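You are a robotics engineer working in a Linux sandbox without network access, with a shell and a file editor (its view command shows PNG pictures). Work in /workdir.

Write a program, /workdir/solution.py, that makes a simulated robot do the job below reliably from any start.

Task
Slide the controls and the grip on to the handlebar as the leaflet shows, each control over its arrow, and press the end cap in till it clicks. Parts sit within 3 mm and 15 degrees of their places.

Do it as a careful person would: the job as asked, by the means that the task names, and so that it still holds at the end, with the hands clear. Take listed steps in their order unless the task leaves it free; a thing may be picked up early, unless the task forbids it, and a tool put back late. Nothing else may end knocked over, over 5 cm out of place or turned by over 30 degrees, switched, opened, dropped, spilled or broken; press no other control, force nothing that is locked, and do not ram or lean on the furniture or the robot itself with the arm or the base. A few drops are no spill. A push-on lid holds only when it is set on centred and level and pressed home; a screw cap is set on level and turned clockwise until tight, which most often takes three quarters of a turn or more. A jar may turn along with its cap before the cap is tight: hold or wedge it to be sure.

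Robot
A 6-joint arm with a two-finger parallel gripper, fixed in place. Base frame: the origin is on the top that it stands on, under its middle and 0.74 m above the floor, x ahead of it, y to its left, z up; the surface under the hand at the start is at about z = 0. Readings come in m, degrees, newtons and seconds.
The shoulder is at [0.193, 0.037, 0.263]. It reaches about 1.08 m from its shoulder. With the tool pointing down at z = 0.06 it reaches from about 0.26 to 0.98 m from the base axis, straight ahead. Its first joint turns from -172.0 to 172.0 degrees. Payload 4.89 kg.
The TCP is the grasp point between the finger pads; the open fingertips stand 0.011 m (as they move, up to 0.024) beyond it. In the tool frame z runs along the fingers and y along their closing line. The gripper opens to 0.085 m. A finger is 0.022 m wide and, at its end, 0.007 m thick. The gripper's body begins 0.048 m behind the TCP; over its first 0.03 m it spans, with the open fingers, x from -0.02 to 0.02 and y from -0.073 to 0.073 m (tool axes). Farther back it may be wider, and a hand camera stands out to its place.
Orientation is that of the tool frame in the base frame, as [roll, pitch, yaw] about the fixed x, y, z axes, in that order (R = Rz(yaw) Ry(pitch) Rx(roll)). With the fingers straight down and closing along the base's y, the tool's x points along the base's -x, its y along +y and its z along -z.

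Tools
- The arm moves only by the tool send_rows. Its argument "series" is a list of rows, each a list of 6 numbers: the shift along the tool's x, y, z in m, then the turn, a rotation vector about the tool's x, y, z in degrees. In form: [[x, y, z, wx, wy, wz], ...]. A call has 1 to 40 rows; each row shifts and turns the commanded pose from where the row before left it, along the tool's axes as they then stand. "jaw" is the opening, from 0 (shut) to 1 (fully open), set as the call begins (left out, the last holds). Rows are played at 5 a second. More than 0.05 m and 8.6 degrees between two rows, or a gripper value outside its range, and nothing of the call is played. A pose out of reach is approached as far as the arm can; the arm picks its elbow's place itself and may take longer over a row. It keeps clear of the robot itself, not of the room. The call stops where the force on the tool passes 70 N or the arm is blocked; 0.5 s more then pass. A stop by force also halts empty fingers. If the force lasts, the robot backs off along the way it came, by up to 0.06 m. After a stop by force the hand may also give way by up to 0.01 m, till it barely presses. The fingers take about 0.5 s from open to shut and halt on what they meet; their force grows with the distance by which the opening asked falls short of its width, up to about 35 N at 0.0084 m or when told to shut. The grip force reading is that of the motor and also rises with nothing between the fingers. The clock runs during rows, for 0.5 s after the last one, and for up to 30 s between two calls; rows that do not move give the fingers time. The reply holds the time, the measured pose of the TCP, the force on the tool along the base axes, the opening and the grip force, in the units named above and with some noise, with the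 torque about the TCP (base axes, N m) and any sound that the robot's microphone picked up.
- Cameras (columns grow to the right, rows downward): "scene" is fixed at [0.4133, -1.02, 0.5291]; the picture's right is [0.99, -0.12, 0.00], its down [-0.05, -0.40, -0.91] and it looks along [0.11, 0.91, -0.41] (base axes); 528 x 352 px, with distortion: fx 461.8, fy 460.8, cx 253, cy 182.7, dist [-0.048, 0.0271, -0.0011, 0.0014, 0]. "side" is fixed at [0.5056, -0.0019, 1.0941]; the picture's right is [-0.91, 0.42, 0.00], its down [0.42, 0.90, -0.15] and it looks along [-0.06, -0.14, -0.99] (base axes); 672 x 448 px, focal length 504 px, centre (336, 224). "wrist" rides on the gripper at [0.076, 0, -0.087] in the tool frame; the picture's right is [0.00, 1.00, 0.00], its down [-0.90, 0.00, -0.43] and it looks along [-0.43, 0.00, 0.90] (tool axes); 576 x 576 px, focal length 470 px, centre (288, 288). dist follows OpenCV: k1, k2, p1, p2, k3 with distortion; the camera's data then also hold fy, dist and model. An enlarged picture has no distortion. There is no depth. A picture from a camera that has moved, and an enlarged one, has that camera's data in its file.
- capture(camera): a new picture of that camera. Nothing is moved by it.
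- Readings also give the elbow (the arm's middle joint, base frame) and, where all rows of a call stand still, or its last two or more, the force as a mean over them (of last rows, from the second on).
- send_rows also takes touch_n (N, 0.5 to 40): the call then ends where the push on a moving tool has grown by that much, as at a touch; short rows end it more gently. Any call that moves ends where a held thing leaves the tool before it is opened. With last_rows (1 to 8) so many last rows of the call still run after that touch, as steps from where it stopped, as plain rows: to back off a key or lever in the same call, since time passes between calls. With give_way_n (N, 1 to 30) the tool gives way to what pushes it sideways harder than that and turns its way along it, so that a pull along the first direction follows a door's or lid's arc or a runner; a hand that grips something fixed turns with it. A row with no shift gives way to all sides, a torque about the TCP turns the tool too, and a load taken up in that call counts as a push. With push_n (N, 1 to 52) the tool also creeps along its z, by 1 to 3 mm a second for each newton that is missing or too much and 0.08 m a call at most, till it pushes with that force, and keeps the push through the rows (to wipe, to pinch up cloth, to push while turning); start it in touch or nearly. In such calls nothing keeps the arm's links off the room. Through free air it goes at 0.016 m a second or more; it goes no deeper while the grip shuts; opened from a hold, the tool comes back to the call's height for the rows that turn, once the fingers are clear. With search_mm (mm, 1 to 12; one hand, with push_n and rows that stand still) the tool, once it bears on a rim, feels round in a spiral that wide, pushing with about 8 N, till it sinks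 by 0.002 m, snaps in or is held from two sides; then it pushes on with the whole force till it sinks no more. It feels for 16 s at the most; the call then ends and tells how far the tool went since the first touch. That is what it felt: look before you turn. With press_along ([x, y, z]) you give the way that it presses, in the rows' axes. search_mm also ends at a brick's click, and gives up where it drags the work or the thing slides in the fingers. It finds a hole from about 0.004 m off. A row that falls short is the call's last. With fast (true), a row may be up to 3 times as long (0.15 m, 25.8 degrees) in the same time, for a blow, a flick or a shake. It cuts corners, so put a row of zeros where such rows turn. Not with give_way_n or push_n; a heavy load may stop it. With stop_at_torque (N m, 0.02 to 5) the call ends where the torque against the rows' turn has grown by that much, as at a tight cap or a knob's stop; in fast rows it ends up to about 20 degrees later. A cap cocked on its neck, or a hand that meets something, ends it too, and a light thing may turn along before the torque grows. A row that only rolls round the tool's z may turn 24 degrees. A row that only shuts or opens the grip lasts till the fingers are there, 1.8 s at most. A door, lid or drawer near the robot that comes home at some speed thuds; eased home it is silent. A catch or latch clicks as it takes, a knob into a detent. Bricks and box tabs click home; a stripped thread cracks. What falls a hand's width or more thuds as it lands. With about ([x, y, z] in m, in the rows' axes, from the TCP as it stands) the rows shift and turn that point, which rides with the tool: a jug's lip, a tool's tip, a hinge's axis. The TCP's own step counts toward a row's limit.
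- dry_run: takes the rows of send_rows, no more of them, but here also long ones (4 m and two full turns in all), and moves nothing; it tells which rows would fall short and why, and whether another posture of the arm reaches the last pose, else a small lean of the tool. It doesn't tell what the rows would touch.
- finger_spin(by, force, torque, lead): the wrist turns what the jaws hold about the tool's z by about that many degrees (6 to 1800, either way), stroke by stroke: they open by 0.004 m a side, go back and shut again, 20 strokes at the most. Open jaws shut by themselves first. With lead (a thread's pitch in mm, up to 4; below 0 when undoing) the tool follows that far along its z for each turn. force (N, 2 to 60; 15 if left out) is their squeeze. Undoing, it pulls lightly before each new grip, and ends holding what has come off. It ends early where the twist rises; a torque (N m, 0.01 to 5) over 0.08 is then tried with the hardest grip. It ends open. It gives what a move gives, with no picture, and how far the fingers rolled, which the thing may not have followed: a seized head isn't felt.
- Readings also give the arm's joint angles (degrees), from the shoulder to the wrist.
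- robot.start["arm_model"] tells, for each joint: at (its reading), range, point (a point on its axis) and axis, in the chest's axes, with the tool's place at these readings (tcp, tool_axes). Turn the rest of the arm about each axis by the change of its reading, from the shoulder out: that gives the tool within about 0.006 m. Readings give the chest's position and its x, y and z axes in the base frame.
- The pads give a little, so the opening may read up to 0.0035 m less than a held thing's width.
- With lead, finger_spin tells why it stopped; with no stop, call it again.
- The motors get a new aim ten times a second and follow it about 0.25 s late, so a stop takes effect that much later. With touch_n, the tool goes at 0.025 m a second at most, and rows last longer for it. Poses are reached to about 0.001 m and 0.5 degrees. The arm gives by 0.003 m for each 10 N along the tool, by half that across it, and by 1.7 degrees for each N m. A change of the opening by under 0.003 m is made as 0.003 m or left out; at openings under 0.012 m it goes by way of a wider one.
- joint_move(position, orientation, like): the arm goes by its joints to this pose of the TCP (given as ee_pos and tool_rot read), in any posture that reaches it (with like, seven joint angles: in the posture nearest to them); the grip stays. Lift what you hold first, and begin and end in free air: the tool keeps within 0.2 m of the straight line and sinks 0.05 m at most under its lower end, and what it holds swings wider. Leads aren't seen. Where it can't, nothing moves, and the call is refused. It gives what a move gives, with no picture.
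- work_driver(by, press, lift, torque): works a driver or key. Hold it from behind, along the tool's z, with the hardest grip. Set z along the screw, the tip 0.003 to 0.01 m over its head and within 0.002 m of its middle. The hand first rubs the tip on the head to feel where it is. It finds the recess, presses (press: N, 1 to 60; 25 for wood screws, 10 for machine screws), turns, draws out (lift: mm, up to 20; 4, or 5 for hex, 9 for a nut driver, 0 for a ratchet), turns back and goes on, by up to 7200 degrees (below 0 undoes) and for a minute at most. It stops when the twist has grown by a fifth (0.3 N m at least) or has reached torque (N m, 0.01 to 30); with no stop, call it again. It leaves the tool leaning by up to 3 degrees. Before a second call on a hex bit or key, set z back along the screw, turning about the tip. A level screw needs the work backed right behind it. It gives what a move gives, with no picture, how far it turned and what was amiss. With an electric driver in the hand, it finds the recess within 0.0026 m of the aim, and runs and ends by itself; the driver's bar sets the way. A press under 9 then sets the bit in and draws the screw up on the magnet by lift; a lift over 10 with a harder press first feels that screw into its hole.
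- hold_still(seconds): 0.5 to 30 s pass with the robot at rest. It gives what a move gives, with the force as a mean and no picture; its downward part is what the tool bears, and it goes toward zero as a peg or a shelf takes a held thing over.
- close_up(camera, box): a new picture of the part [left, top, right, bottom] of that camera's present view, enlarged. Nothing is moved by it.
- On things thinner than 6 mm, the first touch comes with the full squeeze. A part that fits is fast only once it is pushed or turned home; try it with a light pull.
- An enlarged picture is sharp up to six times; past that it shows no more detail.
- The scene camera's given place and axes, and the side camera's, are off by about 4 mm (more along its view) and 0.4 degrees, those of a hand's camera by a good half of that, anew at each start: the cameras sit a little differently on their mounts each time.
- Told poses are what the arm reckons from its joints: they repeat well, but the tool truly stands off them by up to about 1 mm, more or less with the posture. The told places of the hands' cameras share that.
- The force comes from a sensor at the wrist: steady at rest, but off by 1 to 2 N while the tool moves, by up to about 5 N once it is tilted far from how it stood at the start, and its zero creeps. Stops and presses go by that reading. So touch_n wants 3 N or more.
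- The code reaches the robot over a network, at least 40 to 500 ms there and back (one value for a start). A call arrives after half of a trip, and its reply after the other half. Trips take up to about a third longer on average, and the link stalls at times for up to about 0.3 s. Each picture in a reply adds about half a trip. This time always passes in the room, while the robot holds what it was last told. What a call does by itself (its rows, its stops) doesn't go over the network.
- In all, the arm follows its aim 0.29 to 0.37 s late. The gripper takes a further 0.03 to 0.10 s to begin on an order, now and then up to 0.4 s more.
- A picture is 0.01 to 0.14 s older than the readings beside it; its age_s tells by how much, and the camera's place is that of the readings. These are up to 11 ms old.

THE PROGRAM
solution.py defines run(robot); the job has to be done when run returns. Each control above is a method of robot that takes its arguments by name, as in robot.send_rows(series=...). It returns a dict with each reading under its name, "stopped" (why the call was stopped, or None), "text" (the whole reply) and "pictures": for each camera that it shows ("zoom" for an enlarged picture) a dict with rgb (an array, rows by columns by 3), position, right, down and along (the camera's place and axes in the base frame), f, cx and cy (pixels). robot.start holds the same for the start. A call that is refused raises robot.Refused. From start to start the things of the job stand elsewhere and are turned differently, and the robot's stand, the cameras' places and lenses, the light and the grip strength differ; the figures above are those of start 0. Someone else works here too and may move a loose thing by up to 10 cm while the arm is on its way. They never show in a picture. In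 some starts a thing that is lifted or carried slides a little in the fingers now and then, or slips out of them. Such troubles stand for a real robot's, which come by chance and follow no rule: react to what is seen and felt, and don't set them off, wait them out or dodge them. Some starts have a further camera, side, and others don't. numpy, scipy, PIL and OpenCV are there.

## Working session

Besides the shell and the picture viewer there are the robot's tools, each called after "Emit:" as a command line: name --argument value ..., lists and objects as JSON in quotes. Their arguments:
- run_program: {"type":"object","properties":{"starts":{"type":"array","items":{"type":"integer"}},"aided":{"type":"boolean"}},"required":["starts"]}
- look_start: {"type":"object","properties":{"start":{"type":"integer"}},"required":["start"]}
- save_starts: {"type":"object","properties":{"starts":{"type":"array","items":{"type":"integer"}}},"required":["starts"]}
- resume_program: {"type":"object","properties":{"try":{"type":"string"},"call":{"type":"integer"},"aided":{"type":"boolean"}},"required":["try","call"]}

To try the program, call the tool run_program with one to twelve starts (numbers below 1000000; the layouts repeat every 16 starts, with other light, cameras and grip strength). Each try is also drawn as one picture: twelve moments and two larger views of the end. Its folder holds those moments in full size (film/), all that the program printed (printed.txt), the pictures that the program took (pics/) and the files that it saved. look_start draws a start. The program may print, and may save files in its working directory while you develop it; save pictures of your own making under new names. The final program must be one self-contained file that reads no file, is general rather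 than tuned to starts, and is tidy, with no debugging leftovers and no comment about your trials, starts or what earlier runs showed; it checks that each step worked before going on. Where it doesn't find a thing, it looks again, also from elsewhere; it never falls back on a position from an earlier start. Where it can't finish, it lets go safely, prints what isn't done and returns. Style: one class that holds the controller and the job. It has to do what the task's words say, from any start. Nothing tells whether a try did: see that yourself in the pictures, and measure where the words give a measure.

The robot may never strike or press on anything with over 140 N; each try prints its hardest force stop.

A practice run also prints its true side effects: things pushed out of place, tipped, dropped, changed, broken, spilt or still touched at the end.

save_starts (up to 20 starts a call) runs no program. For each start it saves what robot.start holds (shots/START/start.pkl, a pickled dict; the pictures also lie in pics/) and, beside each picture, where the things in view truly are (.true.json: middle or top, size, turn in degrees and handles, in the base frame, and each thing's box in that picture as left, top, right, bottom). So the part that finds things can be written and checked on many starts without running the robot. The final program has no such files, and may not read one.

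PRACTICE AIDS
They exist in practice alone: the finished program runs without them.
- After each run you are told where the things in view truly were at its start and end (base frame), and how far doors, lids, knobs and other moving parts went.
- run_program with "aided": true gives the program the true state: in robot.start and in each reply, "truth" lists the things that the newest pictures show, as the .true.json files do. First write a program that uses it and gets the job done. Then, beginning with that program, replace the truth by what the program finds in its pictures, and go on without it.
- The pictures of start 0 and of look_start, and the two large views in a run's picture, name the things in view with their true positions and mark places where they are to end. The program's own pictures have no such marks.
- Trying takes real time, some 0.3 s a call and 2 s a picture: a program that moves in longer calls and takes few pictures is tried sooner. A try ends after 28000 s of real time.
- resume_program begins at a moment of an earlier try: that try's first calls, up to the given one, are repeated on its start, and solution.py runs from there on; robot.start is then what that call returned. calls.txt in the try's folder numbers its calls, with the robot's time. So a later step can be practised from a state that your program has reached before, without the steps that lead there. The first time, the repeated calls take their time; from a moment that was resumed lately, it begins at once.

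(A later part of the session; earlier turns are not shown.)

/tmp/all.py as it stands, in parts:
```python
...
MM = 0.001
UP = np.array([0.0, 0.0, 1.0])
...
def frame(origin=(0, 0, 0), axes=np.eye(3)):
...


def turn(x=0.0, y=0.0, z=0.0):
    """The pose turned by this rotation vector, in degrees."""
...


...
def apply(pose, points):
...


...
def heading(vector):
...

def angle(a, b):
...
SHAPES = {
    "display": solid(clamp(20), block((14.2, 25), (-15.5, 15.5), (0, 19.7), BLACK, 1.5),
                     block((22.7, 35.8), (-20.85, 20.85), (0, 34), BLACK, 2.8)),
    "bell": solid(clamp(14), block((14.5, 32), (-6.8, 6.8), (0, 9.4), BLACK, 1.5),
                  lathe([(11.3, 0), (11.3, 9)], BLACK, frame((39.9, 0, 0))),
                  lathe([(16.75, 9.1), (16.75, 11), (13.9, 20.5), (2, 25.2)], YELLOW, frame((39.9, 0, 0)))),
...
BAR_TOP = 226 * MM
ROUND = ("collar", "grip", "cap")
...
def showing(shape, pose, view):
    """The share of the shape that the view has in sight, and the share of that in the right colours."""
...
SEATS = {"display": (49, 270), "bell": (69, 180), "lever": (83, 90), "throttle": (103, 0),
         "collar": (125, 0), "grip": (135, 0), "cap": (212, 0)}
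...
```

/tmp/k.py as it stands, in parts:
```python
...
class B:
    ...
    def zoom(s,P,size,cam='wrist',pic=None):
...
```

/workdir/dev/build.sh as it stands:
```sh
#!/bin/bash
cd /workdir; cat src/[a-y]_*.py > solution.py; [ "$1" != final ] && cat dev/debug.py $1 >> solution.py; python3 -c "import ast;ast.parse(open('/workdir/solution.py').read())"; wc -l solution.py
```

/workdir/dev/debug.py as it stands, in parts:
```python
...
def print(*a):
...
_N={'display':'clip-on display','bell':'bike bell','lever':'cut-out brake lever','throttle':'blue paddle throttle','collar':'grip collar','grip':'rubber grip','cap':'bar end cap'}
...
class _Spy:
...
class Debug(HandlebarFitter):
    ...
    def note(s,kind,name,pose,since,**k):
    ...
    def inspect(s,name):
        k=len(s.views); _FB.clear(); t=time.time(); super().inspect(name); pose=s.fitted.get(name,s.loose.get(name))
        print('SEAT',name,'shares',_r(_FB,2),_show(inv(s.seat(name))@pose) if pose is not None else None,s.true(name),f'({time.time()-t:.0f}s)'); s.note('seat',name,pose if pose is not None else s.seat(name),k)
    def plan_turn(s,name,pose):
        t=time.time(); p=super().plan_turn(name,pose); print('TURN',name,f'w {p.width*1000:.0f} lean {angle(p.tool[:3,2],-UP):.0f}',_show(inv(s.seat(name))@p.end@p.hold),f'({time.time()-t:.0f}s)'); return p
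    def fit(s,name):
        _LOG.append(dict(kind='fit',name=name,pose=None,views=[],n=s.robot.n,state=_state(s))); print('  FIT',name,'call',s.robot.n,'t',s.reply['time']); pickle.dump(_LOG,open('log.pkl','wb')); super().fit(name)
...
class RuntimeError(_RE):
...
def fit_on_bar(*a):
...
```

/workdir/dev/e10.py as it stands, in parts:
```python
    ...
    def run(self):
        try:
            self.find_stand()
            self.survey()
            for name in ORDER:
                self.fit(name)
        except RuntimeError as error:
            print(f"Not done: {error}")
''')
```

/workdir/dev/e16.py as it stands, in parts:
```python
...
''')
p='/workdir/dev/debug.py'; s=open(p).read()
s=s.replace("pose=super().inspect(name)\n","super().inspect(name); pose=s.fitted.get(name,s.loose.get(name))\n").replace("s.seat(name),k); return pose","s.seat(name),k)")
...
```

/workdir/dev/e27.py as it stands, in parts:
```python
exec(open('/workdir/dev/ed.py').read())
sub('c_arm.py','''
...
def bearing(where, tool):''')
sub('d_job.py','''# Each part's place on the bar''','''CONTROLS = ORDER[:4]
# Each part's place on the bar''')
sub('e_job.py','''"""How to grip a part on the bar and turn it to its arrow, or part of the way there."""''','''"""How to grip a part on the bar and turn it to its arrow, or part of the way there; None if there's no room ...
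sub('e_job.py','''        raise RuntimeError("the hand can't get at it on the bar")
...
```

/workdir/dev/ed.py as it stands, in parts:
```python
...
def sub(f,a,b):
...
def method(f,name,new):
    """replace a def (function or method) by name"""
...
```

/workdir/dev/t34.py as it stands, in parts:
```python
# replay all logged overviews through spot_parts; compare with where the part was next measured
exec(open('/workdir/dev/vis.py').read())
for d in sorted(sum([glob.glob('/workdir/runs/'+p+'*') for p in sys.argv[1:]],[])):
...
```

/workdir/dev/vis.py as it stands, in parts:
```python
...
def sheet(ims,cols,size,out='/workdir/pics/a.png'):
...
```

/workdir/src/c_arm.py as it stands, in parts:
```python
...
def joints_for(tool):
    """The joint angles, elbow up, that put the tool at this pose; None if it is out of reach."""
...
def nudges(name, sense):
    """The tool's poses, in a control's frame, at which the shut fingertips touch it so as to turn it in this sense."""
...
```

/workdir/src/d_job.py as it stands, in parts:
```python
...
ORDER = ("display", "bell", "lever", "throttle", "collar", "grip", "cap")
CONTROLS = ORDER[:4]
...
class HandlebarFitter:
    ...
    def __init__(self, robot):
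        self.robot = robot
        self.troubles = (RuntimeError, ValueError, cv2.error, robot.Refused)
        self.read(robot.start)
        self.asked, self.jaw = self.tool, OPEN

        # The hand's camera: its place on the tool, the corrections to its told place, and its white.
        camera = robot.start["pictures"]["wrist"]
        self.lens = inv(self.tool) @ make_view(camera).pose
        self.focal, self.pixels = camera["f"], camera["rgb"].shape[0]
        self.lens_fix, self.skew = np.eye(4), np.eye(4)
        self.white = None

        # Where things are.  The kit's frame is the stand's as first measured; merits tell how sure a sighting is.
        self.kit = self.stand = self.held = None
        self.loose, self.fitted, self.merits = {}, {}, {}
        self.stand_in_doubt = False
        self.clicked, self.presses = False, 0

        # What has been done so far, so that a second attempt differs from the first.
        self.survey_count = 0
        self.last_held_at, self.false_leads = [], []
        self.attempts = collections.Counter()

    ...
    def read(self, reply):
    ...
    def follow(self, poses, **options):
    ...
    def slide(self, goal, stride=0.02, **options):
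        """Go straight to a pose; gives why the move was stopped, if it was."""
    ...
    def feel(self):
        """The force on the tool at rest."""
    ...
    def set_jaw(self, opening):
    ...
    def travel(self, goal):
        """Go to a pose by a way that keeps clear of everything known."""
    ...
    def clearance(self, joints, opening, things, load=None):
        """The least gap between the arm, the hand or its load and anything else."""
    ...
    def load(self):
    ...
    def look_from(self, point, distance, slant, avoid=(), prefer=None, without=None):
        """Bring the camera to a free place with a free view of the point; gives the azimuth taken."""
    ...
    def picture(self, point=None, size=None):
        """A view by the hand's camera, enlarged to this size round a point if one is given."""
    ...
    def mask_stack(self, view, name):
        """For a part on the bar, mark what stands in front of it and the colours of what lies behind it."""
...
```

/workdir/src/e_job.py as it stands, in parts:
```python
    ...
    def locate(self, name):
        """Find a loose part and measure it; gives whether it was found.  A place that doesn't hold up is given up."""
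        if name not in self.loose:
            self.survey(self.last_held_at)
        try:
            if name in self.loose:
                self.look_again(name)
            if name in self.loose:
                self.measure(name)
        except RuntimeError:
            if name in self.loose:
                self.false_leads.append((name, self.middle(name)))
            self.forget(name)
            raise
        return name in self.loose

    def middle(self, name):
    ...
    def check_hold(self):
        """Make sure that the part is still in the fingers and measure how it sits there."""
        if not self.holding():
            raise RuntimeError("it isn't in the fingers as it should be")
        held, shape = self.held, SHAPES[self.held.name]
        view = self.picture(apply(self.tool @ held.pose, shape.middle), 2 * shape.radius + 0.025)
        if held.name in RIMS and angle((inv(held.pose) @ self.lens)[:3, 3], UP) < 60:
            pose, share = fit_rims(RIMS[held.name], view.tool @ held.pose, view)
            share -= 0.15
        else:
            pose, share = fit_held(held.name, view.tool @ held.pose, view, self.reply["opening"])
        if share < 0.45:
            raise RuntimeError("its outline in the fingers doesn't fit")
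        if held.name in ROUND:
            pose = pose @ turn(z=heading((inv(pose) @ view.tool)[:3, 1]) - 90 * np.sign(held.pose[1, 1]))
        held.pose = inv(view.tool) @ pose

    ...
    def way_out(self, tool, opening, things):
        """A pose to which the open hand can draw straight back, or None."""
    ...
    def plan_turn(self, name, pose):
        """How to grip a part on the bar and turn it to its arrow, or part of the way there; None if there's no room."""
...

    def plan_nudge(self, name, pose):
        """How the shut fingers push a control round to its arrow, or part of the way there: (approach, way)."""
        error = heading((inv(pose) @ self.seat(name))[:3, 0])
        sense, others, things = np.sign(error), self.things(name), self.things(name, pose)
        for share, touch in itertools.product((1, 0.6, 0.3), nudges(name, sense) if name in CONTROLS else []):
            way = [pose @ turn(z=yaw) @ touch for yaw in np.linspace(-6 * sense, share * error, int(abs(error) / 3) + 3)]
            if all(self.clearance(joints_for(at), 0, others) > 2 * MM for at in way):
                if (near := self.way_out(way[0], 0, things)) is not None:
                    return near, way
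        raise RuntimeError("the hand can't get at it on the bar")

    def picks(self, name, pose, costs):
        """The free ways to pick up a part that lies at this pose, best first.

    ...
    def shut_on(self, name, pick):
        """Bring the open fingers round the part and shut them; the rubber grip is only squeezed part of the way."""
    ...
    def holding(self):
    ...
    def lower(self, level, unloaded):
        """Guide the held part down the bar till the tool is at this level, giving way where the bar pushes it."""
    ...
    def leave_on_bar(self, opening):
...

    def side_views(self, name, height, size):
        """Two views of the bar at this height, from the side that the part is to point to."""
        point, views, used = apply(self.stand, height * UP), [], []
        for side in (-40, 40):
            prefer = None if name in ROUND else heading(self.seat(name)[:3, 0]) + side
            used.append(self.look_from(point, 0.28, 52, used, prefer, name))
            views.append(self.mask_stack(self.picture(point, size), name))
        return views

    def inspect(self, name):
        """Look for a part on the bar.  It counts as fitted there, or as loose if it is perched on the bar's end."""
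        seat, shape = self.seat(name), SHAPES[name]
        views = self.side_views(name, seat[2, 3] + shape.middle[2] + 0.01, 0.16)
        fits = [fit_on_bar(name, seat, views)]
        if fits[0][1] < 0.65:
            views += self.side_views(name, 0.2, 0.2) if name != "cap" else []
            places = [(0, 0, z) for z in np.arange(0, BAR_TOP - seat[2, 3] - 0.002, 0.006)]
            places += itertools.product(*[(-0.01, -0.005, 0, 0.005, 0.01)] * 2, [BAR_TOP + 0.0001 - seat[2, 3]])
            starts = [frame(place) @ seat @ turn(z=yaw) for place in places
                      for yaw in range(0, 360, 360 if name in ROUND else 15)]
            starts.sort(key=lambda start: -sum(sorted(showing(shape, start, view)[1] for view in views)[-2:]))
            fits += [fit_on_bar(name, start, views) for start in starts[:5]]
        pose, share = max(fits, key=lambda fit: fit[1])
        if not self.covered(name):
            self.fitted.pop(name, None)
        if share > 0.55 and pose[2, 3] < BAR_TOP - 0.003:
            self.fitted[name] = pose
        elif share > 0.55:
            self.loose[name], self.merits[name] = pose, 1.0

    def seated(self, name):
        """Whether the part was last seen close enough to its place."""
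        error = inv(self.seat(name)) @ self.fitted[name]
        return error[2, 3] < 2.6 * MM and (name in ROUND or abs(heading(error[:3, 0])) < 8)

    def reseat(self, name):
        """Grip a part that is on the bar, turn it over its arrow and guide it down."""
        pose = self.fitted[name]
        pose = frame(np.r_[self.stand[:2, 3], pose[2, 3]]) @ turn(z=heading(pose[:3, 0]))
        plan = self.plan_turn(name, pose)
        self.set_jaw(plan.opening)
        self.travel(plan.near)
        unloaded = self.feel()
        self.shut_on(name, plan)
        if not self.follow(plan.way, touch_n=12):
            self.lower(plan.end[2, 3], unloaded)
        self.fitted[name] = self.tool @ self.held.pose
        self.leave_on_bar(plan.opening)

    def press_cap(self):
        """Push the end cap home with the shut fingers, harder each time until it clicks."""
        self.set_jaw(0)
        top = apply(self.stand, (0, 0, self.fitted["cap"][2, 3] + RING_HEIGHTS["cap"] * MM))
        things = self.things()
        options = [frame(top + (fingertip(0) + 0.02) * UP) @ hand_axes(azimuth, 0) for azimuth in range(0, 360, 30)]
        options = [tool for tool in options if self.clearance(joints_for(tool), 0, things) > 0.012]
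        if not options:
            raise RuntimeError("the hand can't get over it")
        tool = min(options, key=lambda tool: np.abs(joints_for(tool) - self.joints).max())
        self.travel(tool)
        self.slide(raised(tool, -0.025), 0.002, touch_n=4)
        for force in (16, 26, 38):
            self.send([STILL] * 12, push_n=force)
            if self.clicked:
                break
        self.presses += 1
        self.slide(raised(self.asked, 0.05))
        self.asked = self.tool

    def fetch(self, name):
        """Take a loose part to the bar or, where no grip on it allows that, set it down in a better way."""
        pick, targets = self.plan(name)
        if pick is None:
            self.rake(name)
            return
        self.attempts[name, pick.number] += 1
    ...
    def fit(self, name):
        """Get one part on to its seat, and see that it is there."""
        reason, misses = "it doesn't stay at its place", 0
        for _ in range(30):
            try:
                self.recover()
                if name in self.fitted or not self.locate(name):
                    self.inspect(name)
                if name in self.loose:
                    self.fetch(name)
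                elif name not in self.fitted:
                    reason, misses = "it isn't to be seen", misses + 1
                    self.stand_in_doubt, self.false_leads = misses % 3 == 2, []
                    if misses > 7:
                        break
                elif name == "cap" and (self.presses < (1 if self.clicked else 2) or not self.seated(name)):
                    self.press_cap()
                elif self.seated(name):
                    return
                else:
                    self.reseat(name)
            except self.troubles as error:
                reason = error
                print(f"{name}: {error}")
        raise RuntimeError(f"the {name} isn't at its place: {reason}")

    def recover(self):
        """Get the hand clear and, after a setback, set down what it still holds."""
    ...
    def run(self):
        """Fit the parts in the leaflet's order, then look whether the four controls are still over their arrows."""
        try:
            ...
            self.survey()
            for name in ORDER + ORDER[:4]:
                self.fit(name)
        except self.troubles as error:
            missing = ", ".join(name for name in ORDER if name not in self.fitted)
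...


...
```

```bash
cd /workdir; cat > dev/e28.py <<'E'
exec(open('/workdir/dev/ed.py').read())
method('e_job.py','plan_nudge','''
    def plan_nudge(self, name, pose):
        """How the shut fingers push a control round to its arrow, or part of the way there."""
        error = heading((inv(pose) @ self.seat(name))[:3, 0])
        sense, others, things = np.sign(error), self.things(name), self.things(name, pose)
        for share, touch in itertools.product((1, 0.6, 0.3), nudges(name, sense) if name in CONTROLS else []):
            yaws = np.linspace(-6 * sense, share * error, int(abs(error) / 3) + 3)
            way = [pose @ turn(z=yaw) @ touch for yaw in yaws]
            if all(self.clearance(joints_for(at), 0, others) > 2 * MM for at in way):
                if (near := self.way_out(way[0], 0, things)) is not None:
                    return SimpleNamespace(near=near, way=way, touch=touch, sense=sense)
        raise RuntimeError("the hand can't get at it on the bar")
''')
method('e_job.py','let_go','''
    def release(self):
        """Take the hand to be empty.  A part that has left it unasked may have knocked the controls round."""
        self.stack_in_doubt |= self.held is not None and not self.holding()
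        self.held = None

    def let_go(self, opening, away):
        """Open the fingers and draw them back by this shift."""
        self.release()
        self.set_jaw(opening)
        self.slide(frame(away) @ self.asked, 0.01)
''')
sub('e_job.py','''        if not self.holding():
            self.held = None
''','''        if not self.holding():
            self.release()
''')
method('e_job.py','side_views','''
    def side_views(self, name, height, size, spread=40):
        """Two views of the bar at this height, from either side of where the part is to point."""
        point, views, used = apply(self.stand, height * UP), [], []
        for side in (-spread, spread):
            prefer = None if name in ROUND else heading(self.seat(name)[:3, 0]) + side
            used.append(self.look_from(point, 0.28, 52, used, prefer, name))
            views.append(self.mask_stack(self.picture(point, size), name))
        return views
''')
method('e_job.py','inspect','''
    def inspect(self, name):
        """Look for a part on the bar; gives whether it is seen.  Perched on the bar's end, it counts as loose."""
        seat, shape = self.seat(name), SHAPES[name]
        height = seat[2, 3] + shape.middle[2] + 0.01
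        views = self.side_views(name, height, 0.16)
        fits = [fit_on_bar(name, seat, views)]
        if fits[0][1] < 0.65:
            if name in self.settled:
                views += self.side_views(name, height, 0.16, 110)
                places = [(0, 0, 0)]
            else:
                views += self.side_views(name, 0.2, 0.2) if name != "cap" else []
                places = [(0, 0, z) for z in np.arange(0, BAR_TOP - seat[2, 3] - 0.002, 0.006)]
                places += itertools.product(*[(-0.01, -0.005, 0, 0.005, 0.01)] * 2, [BAR_TOP + 0.0001 - seat[2, 3]])
            starts = [frame(place) @ seat @ turn(z=yaw) for place in places
                      for yaw in range(0, 360, 360 if name in ROUND else 15)]
            starts.sort(key=lambda start: -sum(sorted(showing(shape, start, view)[1] for view in views)[-2:]))
            fits += [fit_on_bar(name, start, views) for start in starts[:5]]
        pose, share = max(fits, key=lambda fit: fit[1])
        if name not in self.settled:
            self.fitted.pop(name, None)
        if share > 0.55 and pose[2, 3] < BAR_TOP - 0.003:
            self.fitted[name] = pose
        elif share > 0.55:
            self.loose[name], self.merits[name] = pose, 1.0
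        return share > 0.55
''')
method('e_job.py','reseat','''
    def reseat(self, name):
        """Grip a part that is on the bar, turn it over its arrow and guide it down; with no room for that, nudge it."""
        pose = self.fitted[name]
        pose = frame(np.r_[self.stand[:2, 3], pose[2, 3]]) @ turn(z=heading(pose[:3, 0]))
        plan = self.plan_turn(name, pose)
        if plan is None:
            self.nudge(name, pose)
            return
        self.set_jaw(plan.opening)
        self.travel(plan.near)
        unloaded = self.feel()
        self.shut_on(name, plan)
        if not self.follow(plan.way, touch_n=12):
            self.lower(plan.end[2, 3], unloaded)
        self.fitted[name] = self.tool @ self.held.pose
        self.leave_on_bar(plan.opening)

    def nudge(self, name, pose):
        """Push a control round on the bar with the shut fingers."""
        plan = self.plan_nudge(name, pose)
        self.set_jaw(0)
        self.travel(plan.near)
        if self.slide(plan.way[0], 0.004, touch_n=5):
            self.slide(plan.near)
            raise RuntimeError("the fingers met something")
        self.follow(plan.way[1:], touch_n=8)
        self.fitted[name] = self.tool @ inv(plan.touch)
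        self.slide(self.fitted[name] @ turn(z=-4 * plan.sense) @ plan.touch)

    def straighten(self, rounds):
        """Look at the controls on the bar and turn back any that is off its arrow; gives those not seen in place."""
        self.stack_in_doubt = False
        controls = doubtful = [name for name in CONTROLS if name in self.settled]
        for left in range(rounds, -1, -1):
            try:
                self.recover()
                doubtful = [name for name in controls if not (self.inspect(name) and self.seated(name))]
                off = [name for name in doubtful if not self.seated(name)]
                if not off or not left:
                    break
                name = min(off, key=lambda name: self.attempts[name, "turn"])
                self.attempts[name, "turn"] += 1
                print(f"{name}: it has been turned off its arrow")
                self.reseat(name)
            except self.troubles as error:
                print(f"controls: {error}")
        return doubtful
''')
sub('e_job.py','''                if name in self.loose:
                    self.fetch(name)
''','''                if name in self.loose:
                    if self.stack_in_doubt:
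                        self.straighten(4)
                    self.fetch(name)
''')
sub('e_job.py','''                elif self.seated(name):
                    return
''','''                elif self.seated(name):
                    self.settled.add(name)
                    return
''')
sub('e_job.py','''            for name in ORDER + ORDER[:4]:
                self.fit(name)
''','''            for name in ORDER:
                self.fit(name)
            if doubtful := self.straighten(12):
                raise RuntimeError(f"not seen over their arrows: {', '.join(doubtful)}")
''')
sub('e_job.py',"then look whether the four controls are still over their arrows.","then see to it that the controls are still over their arrows.")
sub('d_job.py','''        self.stand_in_doubt = False
        self.clicked''','''        self.settled = set()
        self.stand_in_doubt = self.stack_in_doubt = False
        self.clicked''')
sub('d_job.py','''        # Where things are.  The kit's frame is the stand's as first measured; merits tell how sure a sighting is.
''','''        # Where things are.  The kit's frame is the stand's as first measured; merits tell how sure a sighting is;
        # a part is fitted once it is on the bar, and settled once it has been seen on its seat.
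''')
s=open('/workdir/dev/debug.py').read()
s=s.replace("super().inspect(name); pose=","seen=super().inspect(name); pose=").replace("s.note('seat',name,pose if pose is not None else s.seat(name),k)","s.note('seat',name,pose if pose is not None else s.seat(name),k); return seen")
s=s.replace("p=super().plan_turn(name,pose); print('TURN'","p=super().plan_turn(name,pose); p and print('TURN'")
s=s.replace("    def fit(s,name):","    def plan_nudge(s,name,pose):\n        p=super().plan_nudge(name,pose); print('NUDGE',name,f'lean {angle(p.way[0][:3,2],-UP):.0f}','from',round(heading((inv(s.seat(name))@pose)[:3,0])),'to',round(heading((inv(s.seat(name))@p.way[-1]@inv(p.touch))[:3,0]))); return p\n    def fit(s,name):")
open('/workdir/dev/debug.py','w').write(s)
E
python3 dev/e28.py; awk 'length>120 {print FILENAME":"FNR": "$0}' src/*.py; cat dev/rbase.py dev/r1.py; cat runs/037_start53/calls.txt | sed -n 285,375p | awk '{printf "%s:%s:%s ",$1,$2,substr($4,1,1)}'; python3 - <<'E'
exec(open('/workdir/dev/vis.py').read())
fs=[f for f in sorted(glob.glob('/workdir/runs/037_start53/pics/*zoom.png'))][-44:-14]
ims=[]
for f in fs:
    im=load(f)['rgb']; im=(255*np.clip(im/np.percentile(im,97)*.9,0,1)**.7).astype(np.uint8).copy(); cv2.putText(im,f.split('/')[-1][:3],(10,50),0,1.6,(255,0,0),3); ims.append(im)
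sheet(ims,6,300)
E
```

```text
def resumed(robot,run,name):
    L=pickle.load(open(f'/workdir/runs/{run}/log.pkl','rb')); e=[e for e in L if e['kind']=='fit' and e['name']==name][0]
    d=Debug.__new__(Debug); d.__dict__.update(stand_in_doubt=False,presses=0,tries=collections.Counter()); d.__dict__.update(e['state']); d.robot=_Spy(robot); d.views=[]; _D.append(d)
    d.troubles=(RuntimeError,robot.Refused); d.read(robot.start); d.asked=d.tool; return d
def guarded(f):
    def run(robot):
        try: f(robot)
        except Exception: print(traceback.format_exc())
        finally: pickle.dump(_LOG,open('log.pkl','wb'))
    return run
def resumed(robot,run,name):
    L=pickle.load(open(f'/workdir/runs/{run}/log.pkl','rb')); e=[e for e in L if e['kind']=='fit' and e['name']==name][0]
    d=Debug.__new__(Debug); d.__dict__.update(stand_in_doubt=False,presses=0,tries=collections.Counter()); d.__dict__.update(e['state']); d.robot=_Spy(robot); d.views=[]; _D.append(d)
    d.troubles=(RuntimeError,robot.Refused); d.read(robot.start); d.asked=d.tool; return d
def guarded(f):
    def run(robot):
        try: f(robot)
        except Exception: print(traceback.format_exc())
        finally: pickle.dump(_LOG,open('log.pkl','wb'))
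    return run
@guarded
def run(robot):
    d=resumed(robot,'027_start25','cap'); d.forget('cap'); d.fitted['cap']=d.seat('cap'); d.clicked=True; d.presses=1; d.jaw=OPEN
    for n in ORDER[:4]: d.fit(n)
    true=d.stand
    d.check_stand(); print('same',_show(d.stand))
    d.shift_stand(frame((.05,-.04,0))@d.stand@turn(z=10)); d.check_stand(); print('refound',_show(d.stand),_show(true))
    # turn two controls away, then let the job mend it
    for n,a in (('bell',25),('display',-22)):
        h,az=SEATS[n]; SEATS[n]=(h,az+a)
        try: d.reseat(n)
        except RuntimeError as e: print('setup',e)
        SEATS[n]=(h,az); d.fitted[n]=d.seat(n)
    for n in ORDER[:4]: d.fit(n)
285:587.5:s 286:588.5:s 287:589.7:s 288:591.0:s 289:592.2:s 290:593.3:s 291:594.4:s 292:595.7:s 293:595.8:c 294:595.9:c 295:597.2:s 296:598.5:s 297:599.8:s 298:602.6:s 299:604.1:s 300:606.6:s 301:608.1:s 302:609.6:s 303:611.0:s 304:612.2:s 305:613.4:s 306:614.7:s 307:615.8:s 308:616.9:s 309:618.2:s 310:622.8:s 311:624.3:s 312:627.6:s 313:629.3:s 314:631.3:s 315:633.3:s 316:635.2:s 317:635.3:c 318:635.5:c 319:637.7:s 320:637.7:c 321:641.2:s 322:641.3:c 323:643.5:s 324:647.9:s 325:648.0:c 326:649.1:s 327:651.7:s 328:653.4:s 329:655.1:s 330:655.1:c 331:659.5:s 332:659.5:c 333:659.7:c 334:661.0:s 335:662.3:s 336:663.5:s 337:665.5:s 338:667.2:s 339:669.8:s 340:671.5:s 341:673.0:s 342:675.5:s 343:677.5:s 344:679.6:s 345:680.6:s 346:682.0:s 347:683.4:s 348:685.7:s 349:687.4:s 350:689.1:s 351:691.2:s 352:693.4:s 353:695.3:s 354:695.4:c 355:699.5:s 356:699.5:c 357:702.0:s 358:702.1:c 359:702.3:c 360:704.4:s 361:704.5:c 362:707.6:s 363:707.6:c 364:710.7:s 365:717.5:s 366:717.5:c 367:718.7:s 368:721.2:s 369:722.8:s 370:724.5:s 371:724.6:c 372:727.9:s 373:728.0:c 374:728.2:c 375:729.8:s 
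```

View /workdir/pics/a.png

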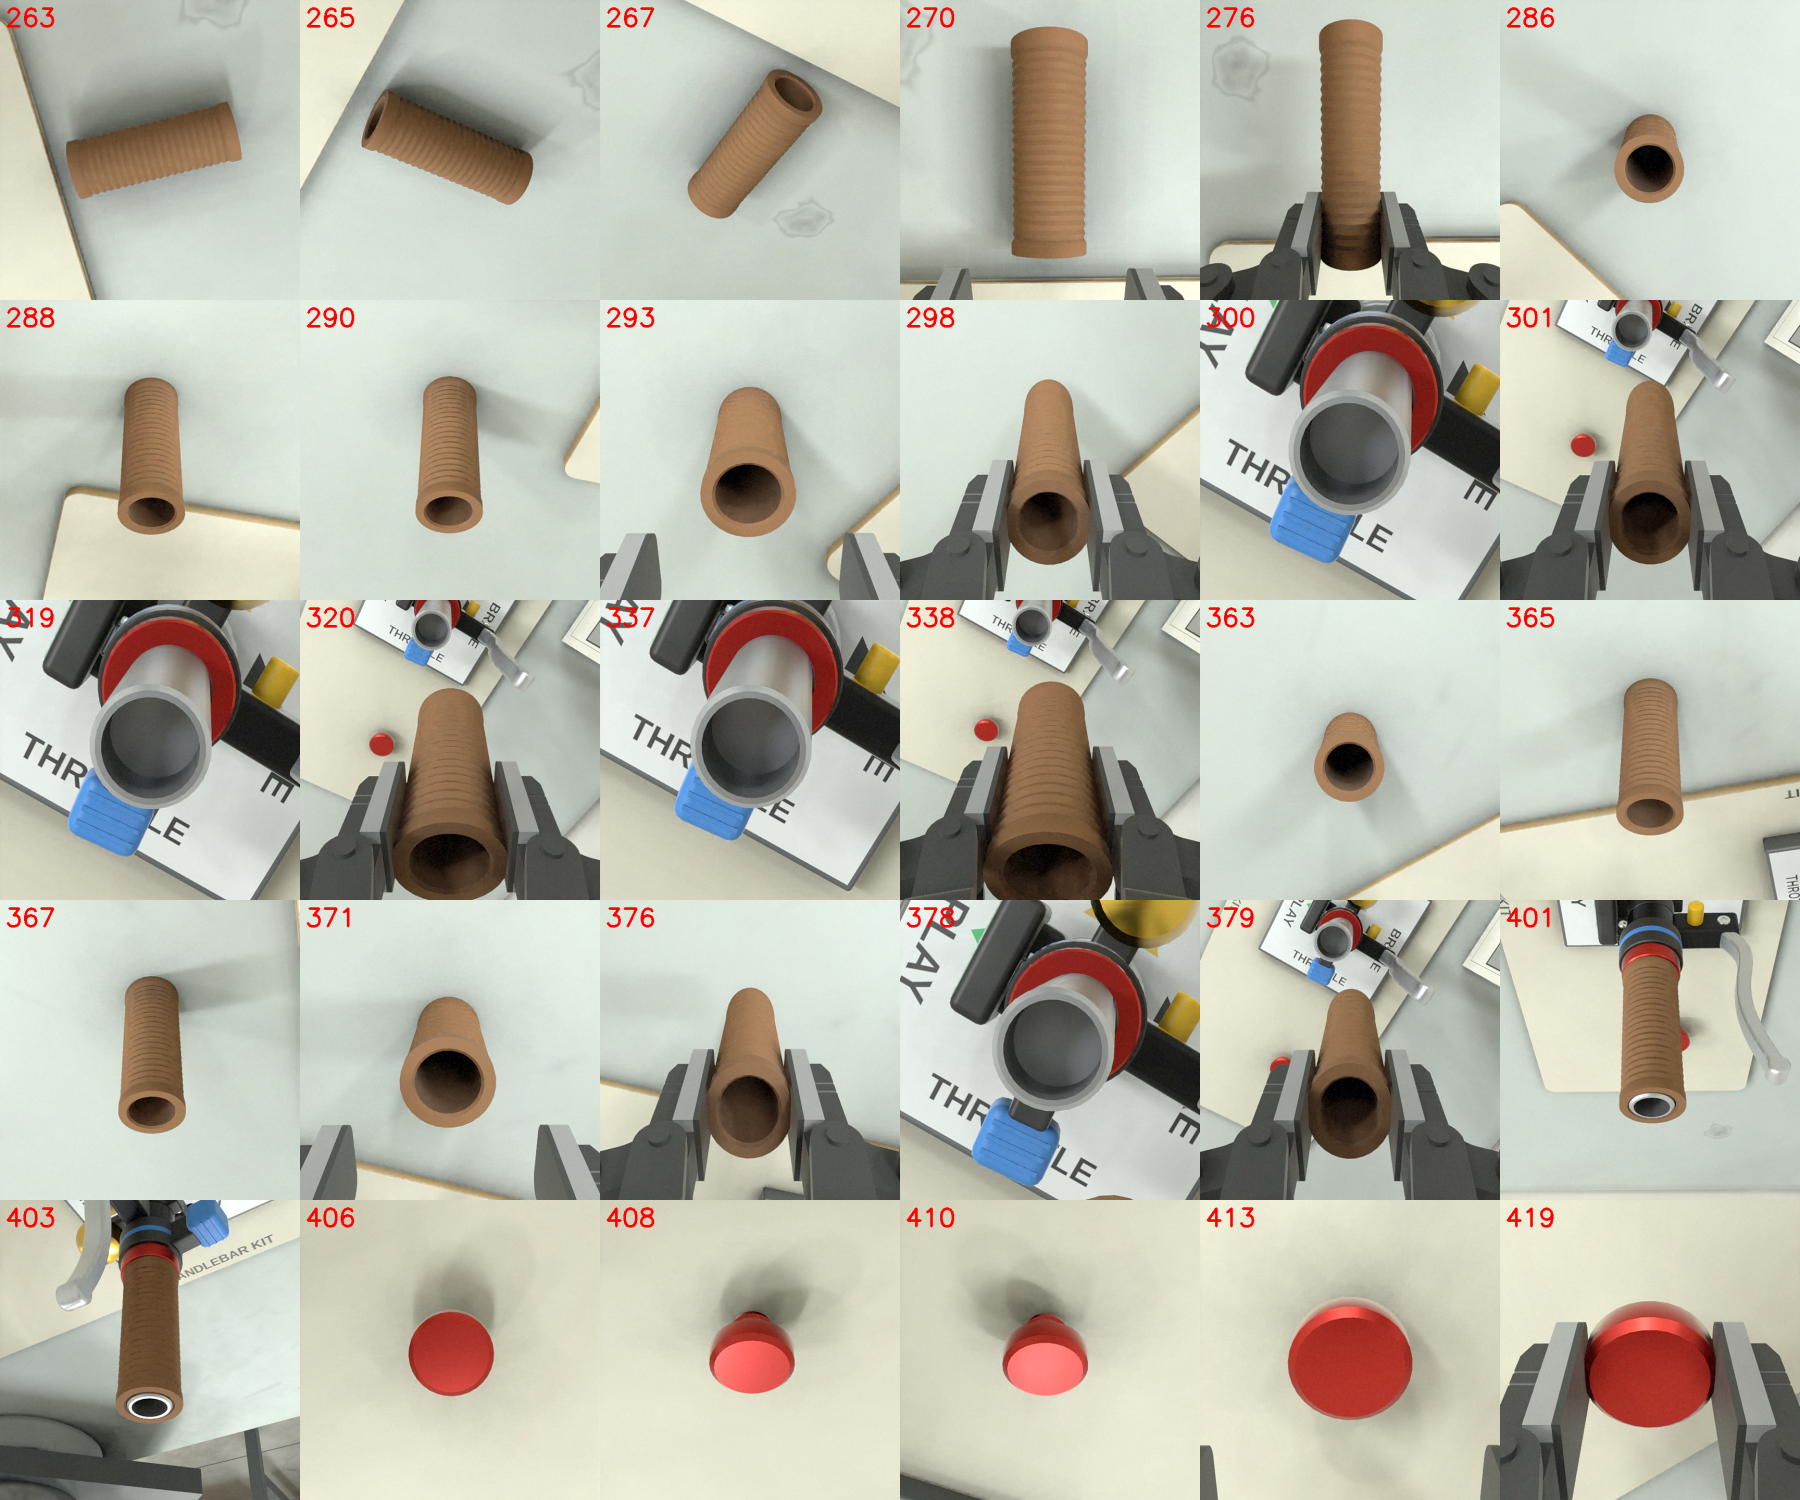

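```bash
cd /workdir; cat > dev/r4.py <<'E'
# practice only: resume at the end of a logged run, turn controls away and let the job mend it
def run(robot):
    best=None
    import glob
    for f in glob.glob('/workdir/runs/036_*/log.pkl'):
        e=[e for e in pickle.load(open(f,'rb')) if e['kind']=='fit'][-1]; g=norm(e['state']['tool'][:3,3]-robot.start['ee_pos'])
        if best is None or g<best[0]: best=(g,e)
    d=Debug.__new__(Debug); d.__dict__.update(best[1]['state']); d.__dict__.update(attempts=collections.Counter(),settled=set(ORDER),stack_in_doubt=False)
    d.robot=_Spy(robot); d.views=[]; _D.append(d); d.troubles=(RuntimeError,robot.Refused); d.read(robot.start); d.asked=d.tool
    rng=np.random.default_rng()
    def truth(): return [round((d.robot.truth[_N[n]]['yaw']-90-heading(d.seat(n)[:3,0])+180)%360-180) for n in CONTROLS]
    try:
        for n in rng.permutation(['bell','bell','display','lever','throttle']):
            a=rng.choice([-1,1])*rng.uniform(18,75); h,az=SEATS[n]; SEATS[n]=(h,az+a); old=dict(d.fitted)
            try: d.nudge(n,d.fitted[n]); 
            except RuntimeError as e: print('setup',e)
            SEATS[n]=(h,az); d.recover(); d.fitted=old; d.look_from(apply(d.stand,(0,0,.1)),.4,30); d.picture()
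            print('KNOCKED',n,round(a),'true',truth()); left=d.straighten(12); print('LEFT',left,'true',truth(),'t',d.reply['time'])
    except Exception: print(traceback.format_exc())
    finally: pickle.dump(_LOG,open('log.pkl','wb'))
E
bash dev/build.sh dev/r4.py; for s in 42 43 44 45; do grep 'FIT' runs/036_start$s/full.txt | tail -1; done
```

```text
2072 solution.py
  FIT throttle call 601 t 1495.1
  FIT throttle call 602 t 1408.4
  FIT throttle call 719 t 1932.7
  FIT throttle call 680 t 1618.6
```

Emit:
resume_program --try "036_start45" --call 680 --aided true

```text
start 45: the program ran to its end; ended at 3987 s after 769 calls; force stops 0; side effects: none; picture: runs/038_start45/film.png
truly, at the start (base frame, m): clip-on display middle [0.621, -0.261, 0.026], turned -80.0 degrees; bike bell middle [0.419, -0.166, 0.013], turned -1.0 degrees; cut-out brake lever middle [0.705, -0.41, 0.073], turned 144.0 degrees; blue paddle throttle middle [0.178, -0.199, 0.018], turned -110.0 degrees; grip collar middle [0.6, -0.364, 0.014], turned -29.0 degrees; rubber grip middle [0.185, -0.349, 0.054], turned -15.0 degrees; bar end cap middle [0.357, -0.529, 0.012], turned 121.0 degrees; handlebar stand middle [0.44, -0.335, 0.118], turned -180.0 degrees; handlebar kit board middle [0.44, -0.325, 0.004], turned -180.0 degrees
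truly, at the end (base frame, m): clip-on display middle [0.44, -0.329, 0.066], turned -178.0 degrees; bike bell middle [0.458, -0.335, 0.082], turned 91.0 degrees; cut-out brake lever middle [0.443, -0.36, 0.147], turned 0.0 degrees; blue paddle throttle middle [0.427, -0.329, 0.114], turned -115.0 degrees; grip collar middle [0.441, -0.336, 0.13], turned -50.0 degrees; rubber grip middle [0.441, -0.336, 0.18], turned -98.0 degrees; bar end cap middle [0.441, -0.336, 0.224], turned -14.0 degrees; handlebar stand middle [0.441, -0.336, 0.118], turned 180.0 degrees; handlebar kit board middle [0.44, -0.325, 0.004], turned -180.0 degrees; handlebar leaflet middle [0.737, -0.578, 0.133], turned -179.0 degrees
, -1.3] yaw 7.7 up [0.0, -0.0] tilt 0.0 (4s)
display: it has been turned off its arrow
TURN display w 42 lean 45 [-0.0, 0.0, -1.0] yaw 4.2 up [-0.0, 0.0] tilt 0.0 (1s)
LEFT [] true [6, 0, -4, -2] t 2056.3
NUDGE throttle lean 60 from -70 to 0
KNOCKED throttle 68 true [6, 1, -1, 67]
throttle: it has been turned off its arrow
TURN throttle w 39 lean 52 [-0.0, -0.0, -2.1] yaw 0.0 up [0.0, 0.0] tilt 0.0 (2s)
LEFT [] true [6, 0, -3, 0] t 2242.1
NUDGE lever lean 59 from 22 to 0
KNOCKED lever -26 true [6, -3, -27, -22]
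lever: it has been turned off its arrow
TURN lever w 10 lean 45 [0.0, 0.0, -2.1] yaw -0.0 up [0.0, 0.0] tilt 0.0 (2s)
LEFT [] true [6, -3, -1, 4] t 2425.6
NUDGE bell lean 61 from 44 to 0
KNOCKED bell -46 true [5, -43, -37, -33]
bell: it has been turned off its arrow
NUDGE bell lean 60 from -41 to 0
lever: it has been turned off its arrow
TURN lever w 10 lean 45 [0.0, 0.0, -2.0] yaw -0.0 up [0.0, 0.0] tilt 0.0 (0s)
LEFT [] true [6, -3, 1, 4] t 2749.1
NUDGE bell lean 46 from -51 to 0
KNOCKED bell 48 true [24, 47, 48, 51]
throttle: it has been turned off its arrow
TURN throttle w 39 lean 52 [0.0, -0.0, -1.9] yaw 0.0 up [-0.0, 0.0] tilt 0.0 (0s)
display: it has been turned off its arrow
TURN display w 58 lean 75 [0.0, -0.0, -1.5] yaw 9.6 up [0.0, 0.0] tilt 0.0 (1s)
bell: it has been turned off its arrow
NUDGE bell lean 60 from 32 to 0
throttle: it has been turned off its arrow
TURN throttle w 39 lean 52 [0.0, -0.0, -1.9] yaw 0.0 up [-0.0, 0.0] tilt 0.0 (0s)
lever: it has been turned off its arrow
TURN lever w 10 lean 45 [0.0, 0.0, -1.6] yaw 0.0 up [0.0, 0.0] tilt 0.0 (0s)
throttle: it has been turned off its arrow
TURN throttle w 39 lean 53 [0.0, -0.0, -2.0] yaw 0.0 up [-0.0, 0.0] tilt 0.0 (0s)
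display: it has been turned off its arrow
TURN display w 42 lean 60 [-0.0, 0.0, -1.2] yaw -0.0 up [-0.0, 0.0] tilt 0.0 (1s)
lever: it has been turned off its arrow
TURN lever w 10 lean 45 [0.0, 0.0, -1.5] yaw 0.0 up [0.0, 0.0] tilt 0.0 (0s)
throttle: it has been turned off its arrow
TURN throttle w 39 lean 53 [0.0, -0.0, -1.9] yaw 0.0 up [-0.0, 0.0] tilt 0.0 (0s)
lever: it has been turned off its arrow
TURN lever w 10 lean 45 [0.0, 0.0, -2.1] yaw -0.0 up [0.0, 0.0] tilt 0.0 (0s)
throttle: it has been turned off its arrow
TURN throttle w 39 lean 52 [0.0, -0.0, -1.8] yaw 0.0 up [-0.0, 0.0] tilt 0.0 (0s)
lever: it has been turned off its arrow
TURN lever w 10 lean 45 [0.0, 0.0, -1.6] yaw 0.0 up [0.0, 0.0] tilt 0.0 (0s)
LEFT ['throttle'] true [2, 1, 0, -25] t 3986.6
```

Emit:
resume_program --try "036_start43" --call 602 --aided true

```text
start 43: the program ran to its end; ended at 2782 s after 427 calls; force stops 0; side effects: none; picture: runs/039_start43/film.png
truly, at the start (base frame, m): clip-on display middle [0.453, 0.071, 0.026], turned 84.0 degrees; bike bell middle [0.472, -0.291, 0.013], turned 40.0 degrees; cut-out brake lever middle [0.325, -0.01, 0.073], turned 90.0 degrees; blue paddle throttle middle [0.658, -0.416, 0.02], turned 5.0 degrees; grip collar middle [0.501, 0.019, 0.014], turned -46.0 degrees; rubber grip middle [0.738, -0.313, 0.054], turned -127.0 degrees; bar end cap middle [0.662, -0.055, 0.012], turned 100.0 degrees; handlebar leaflet middle [0.544, 0.195, 0.133], turned -43.0 degrees
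truly, at the end (base frame, m): clip-on display middle [0.557, -0.165, 0.066], turned -44.0 degrees; bike bell middle [0.55, -0.147, 0.082], turned -134.0 degrees; cut-out brake lever middle [0.578, -0.141, 0.147], turned 135.0 degrees; blue paddle throttle middle [0.573, -0.17, 0.114], turned 43.0 degrees; grip collar middle [0.562, -0.159, 0.13], turned -116.0 degrees; rubber grip middle [0.562, -0.159, 0.18], turned -176.0 degrees; bar end cap middle [0.562, -0.159, 0.224], turned -112.0 degrees; handlebar stand middle [0.562, -0.159, 0.118], turned -45.0 degrees; handlebar kit board middle [0.555, -0.166, 0.005], turned -45.0 degrees; handlebar leaflet middle [0.544, 0.195, 0.133], turned -43.0 degrees
NUDGE lever lean 60 from -30 to 0
KNOCKED lever 29 true [0, 0, 31, 34]
lever: it has been turned off its arrow
TURN lever w 10 lean 45 [0.0, -0.0, -1.5] yaw 0.0 up [0.0, -0.0] tilt 0.0 (2s)
LEFT [] true [0, -1, 1, 4] t 1596.6
NUDGE throttle lean 60 from 67 to 0
KNOCKED throttle -63 true [0, -2, -6, -64]
throttle: it has been turned off its arrow
TURN throttle w 39 lean 52 [0.0, 0.0, -0.8] yaw -0.0 up [0.0, 0.0] tilt 0.0 (2s)
LEFT [] true [0, -2, -3, 0] t 1787.9
NUDGE bell lean 44 from 65 to 0
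KNOCKED bell -69 true [-3, -66, -66, -60]
bell: it has been turned off its arrow
TURN bell w 34 lean 38 [-0.0, -0.0, -1.7] yaw 0.0 up [0.0, 0.0] tilt 0.0 (3s)
LEFT [] true [-2, 1, 0, 6] t 2012.5
NUDGE bell lean 46 from -55 to 0
KNOCKED bell 55 true [29, 53, 50, 56]
bell: it has been turned off its arrow
TURN bell w 78 lean 75 [-0.0, -0.0, -0.3] yaw 0.0 up [0.0, 0.0] tilt 0.0 (1s)
LEFT [] true [2, 1, -1, 5] t 2233.9
NUDGE display lean 60 from -44 to 0
KNOCKED display 45 true [38, 32, 29, 35]
display: it has been turned off its arrow
TURN display w 58 lean 75 [0.0, 0.0, -0.2] yaw -0.0 up [0.0, 0.0] tilt 0.0 (1s)
lever: it has been turned off its arrow
TURN lever w 10 lean 45 [0.0, -0.0, 0.4] yaw 0.0 up [0.0, -0.0] tilt 0.0 (1s)
throttle: it has been turned off its arrow
TURN throttle w 39 lean 52 [0.0, -0.0, -0.5] yaw 0.0 up [0.0, 0.0] tilt 0.0 (0s)
bell: it has been turned off its arrow
TURN bell w 34 lean 38 [-0.0, 0.0, 0.6] yaw -0.0 up [0.0, 0.0] tilt 0.0 (2s)
lever: it has been turned off its arrow
TURN lever w 10 lean 45 [0.0, -0.0, -0.7] yaw 0.0 up [0.0, -0.0] tilt 0.0 (0s)
LEFT [] true [1, 1, 0, -2] t 2781.0
```

```bash
cd /workdir; grep -v '^    #' runs/038_start45/full.txt | tail -48 | sed -E 's/shares \[[^]]*\]//; s/up \[[^]]*\] tilt [0-9.]+//; s/TRUE \[[^]]*\] z\[[^]]*\]/TRUE/' | cut -c1-110; grep -A14 'TURN throttle' runs/038_start45/full.txt | tail -15 | cut -c1-170
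```

```text
TURN lever w 10 lean 45 [0.0, 0.0, -1.6] yaw 0.0  (0s)
SEAT display  [0.9, -1.0, -1.1] yaw 7.7  TRUE yaw 98.0 tilt 0 (14s)
SEAT bell  [0.7, -1.6, -1.3] yaw 5.9  TRUE yaw 3.0 tilt 0 (7s)
SEAT lever  [-0.3, 0.6, -1.7] yaw 1.6  TRUE yaw -89.0 tilt 0 (10s)
SEAT throttle  [-0.6, -1.1, -2.0] yaw -24.1  TRUE yaw 156.0 tilt 0 (19s)
throttle: it has been turned off its arrow
TURN throttle w 39 lean 53 [0.0, -0.0, -2.0] yaw 0.0  (0s)
SEAT display  [0.8, -1.0, -1.2] yaw 8.6  TRUE yaw 99.0 tilt 0 (16s)
SEAT bell  [1.6, -2.6, -1.2] yaw 11.3  TRUE yaw 7.0 tilt 0 (10s)
SEAT lever  [-0.8, 1.9, -1.8] yaw 27.3  TRUE yaw -62.0 tilt 0 (19s)
SEAT throttle  [-0.9, -0.0, -2.0] yaw -1.3  TRUE yaw 179.0 tilt 0 (8s)
display: it has been turned off its arrow
TURN display w 42 lean 60 [-0.0, 0.0, -1.2] yaw -0.0  (1s)
SEAT display  [1.1, -0.5, -0.6] yaw 0.6  TRUE yaw 91.0 tilt 0 (12s)
SEAT bell  [0.6, 0.7, -1.4] yaw -1.9  TRUE yaw -2.0 tilt 0 (8s)
SEAT lever  [-0.9, 1.1, -1.5] yaw 18.9  TRUE yaw -71.0 tilt 0 (18s)
SEAT throttle  [-0.3, -0.2, -2.1] yaw -9.7  TRUE yaw 171.0 tilt 0 (8s)
lever: it has been turned off its arrow
TURN lever w 10 lean 45 [0.0, 0.0, -1.5] yaw 0.0  (0s)
SEAT display  [0.8, -0.3, -1.2] yaw 0.3  TRUE yaw 91.0 tilt 0 (14s)
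SEAT bell  [1.0, 0.9, -0.9] yaw -3.2  TRUE yaw -2.0 tilt 0 (7s)
SEAT lever  [-0.2, 0.9, -1.8] yaw 0.2  TRUE yaw -90.0 tilt 0 (9s)
SEAT throttle  [-0.4, -0.5, -1.9] yaw -28.6  TRUE yaw 152.0 tilt 0 (17s)
throttle: it has been turned off its arrow
TURN throttle w 39 lean 53 [0.0, -0.0, -1.9] yaw 0.0  (0s)
SEAT display  [0.7, -0.5, -1.3] yaw 1.2  TRUE yaw 91.0 tilt 0 (14s)
SEAT bell  [0.7, -0.1, -0.9] yaw 0.9  TRUE yaw 0.0 tilt 0 (10s)
SEAT lever  [-0.6, 2.0, -2.1] yaw 28.2  TRUE yaw -61.0 tilt 0 (18s)
SEAT throttle  [-0.4, 0.4, -1.9] yaw -0.6  TRUE yaw -180.0 tilt 0 (8s)
lever: it has been turned off its arrow
TURN lever w 10 lean 45 [0.0, 0.0, -2.1] yaw -0.0  (0s)
SEAT display  [0.7, -0.6, -1.3] yaw 1.2  TRUE yaw 91.0 tilt 0 (16s)
SEAT bell  [0.7, -0.3, -1.0] yaw 1.5  TRUE yaw 0.0 tilt 0 (9s)
SEAT lever  [-0.5, 1.0, -1.7] yaw 0.7  TRUE yaw -90.0 tilt 0 (12s)
SEAT throttle  [-0.7, -0.8, -1.8] yaw -28.1  TRUE yaw 152.0 tilt 0 (21s)
throttle: it has been turned off its arrow
TURN throttle w 39 lean 52 [0.0, -0.0, -1.8] yaw 0.0  (0s)
SEAT display  [0.7, -0.7, -1.3] yaw 2.1  TRUE yaw 92.0 tilt 0 (16s)
SEAT bell  [0.7, -0.6, -1.0] yaw 3.1  TRUE yaw 1.0 tilt 0 (10s)
SEAT lever  [-0.9, 2.0, -1.6] yaw 24.9  TRUE yaw -65.0 tilt 0 (21s)
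SEAT throttle  [-0.7, 0.2, -1.8] yaw -1.1  TRUE yaw 179.0 tilt 0 (9s)
lever: it has been turned off its arrow
TURN lever w 10 lean 45 [0.0, 0.0, -1.6] yaw 0.0  (0s)
SEAT display  [0.7, -0.4, -1.4] yaw 2.1  TRUE yaw 92.0 tilt 0 (15s)
SEAT bell  [0.5, -1.2, -1.3] yaw 4.4  TRUE yaw 1.0 tilt 0 (10s)
SEAT lever  [-0.2, 0.6, -1.7] yaw 1.0  TRUE yaw -90.0 tilt 0 (10s)
SEAT throttle  [-0.7, -0.5, -2.1] yaw -25.2  TRUE yaw 155.0 tilt 0 (18s)
LEFT ['throttle'] true [2, 1, 0, -25] t 3986.6
TURN throttle w 39 lean 52 [0.0, -0.0, -1.8] yaw 0.0 up [-0.0, 0.0] tilt 0.0 (0s)
    #710 t3823 n4 {'jaw': 0.55} p[539.9, -392.2, 252.8] F[0.4, 0.3, -0.5] w46.3   
    #711 t3827 n15  p[431.3, -331.4, 280.3] F[-1.3, 0.4, -1.6] w46.3   
    #712 t3828 n3  p[431.3, -331.5, 280.0] F[-1.0, 0.8, -1.4] w46.3   
    #713 t3830 n4  p[431.3, -331.3, 218.1] F[-1.4, 0.6, -1.6] w46.3   
    #714 t3836 n24 {'touch_n': 6.0} p[431.3, -331.3, 124.6] F[-1.5, 0.9, -1.5] w46.3   
    #715 t3838 n4 {'jaw': 0.0} p[431.4, -331.0, 124.5] F[-1.3, 1.2, -1.5] w38.7   
    #716 t3841 n9 {'touch_n': 12.0} p[430.0, -335.5, 124.3] F[0.2, 0.2, -0.5] w38.7   
    #717 t3843 n4 {'jaw': 0.55} p[430.1, -335.5, 124.3] F[0.5, 0.5, -1.5] w47.6   
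    #718 t3845 n7  p[382.6, -336.5, 161.0] F[0.8, 0.6, -2.0] w47.6   
    #719 t3854 n24  p[519.9, -254.0, 204.4] F[-2.2, 0.7, -0.4] w47.6   
    #720 t3856 n4 {'jaw': 1.0} p[519.9, -254.1, 204.5] F[-2.2, 0.9, -1.4] w85.3   
    #722 t3860 n13  p[346.9, -245.2, 253.7] F[-0.6, 0.3, -1.2] w85.3   
SEAT display shares [0.71] [0.7, -0.7, -1.3] yaw 2.1 up [-0.0, 0.1] tilt 0.1 TRUE [440.3, -336.5] z[49.0, 83.0] yaw 92.0 tilt 0 (16s)
    #724 t3867 n23  p[540.2, -392.5, 219.7] F[0.5, 0.2, -0.4] w85.3   
```

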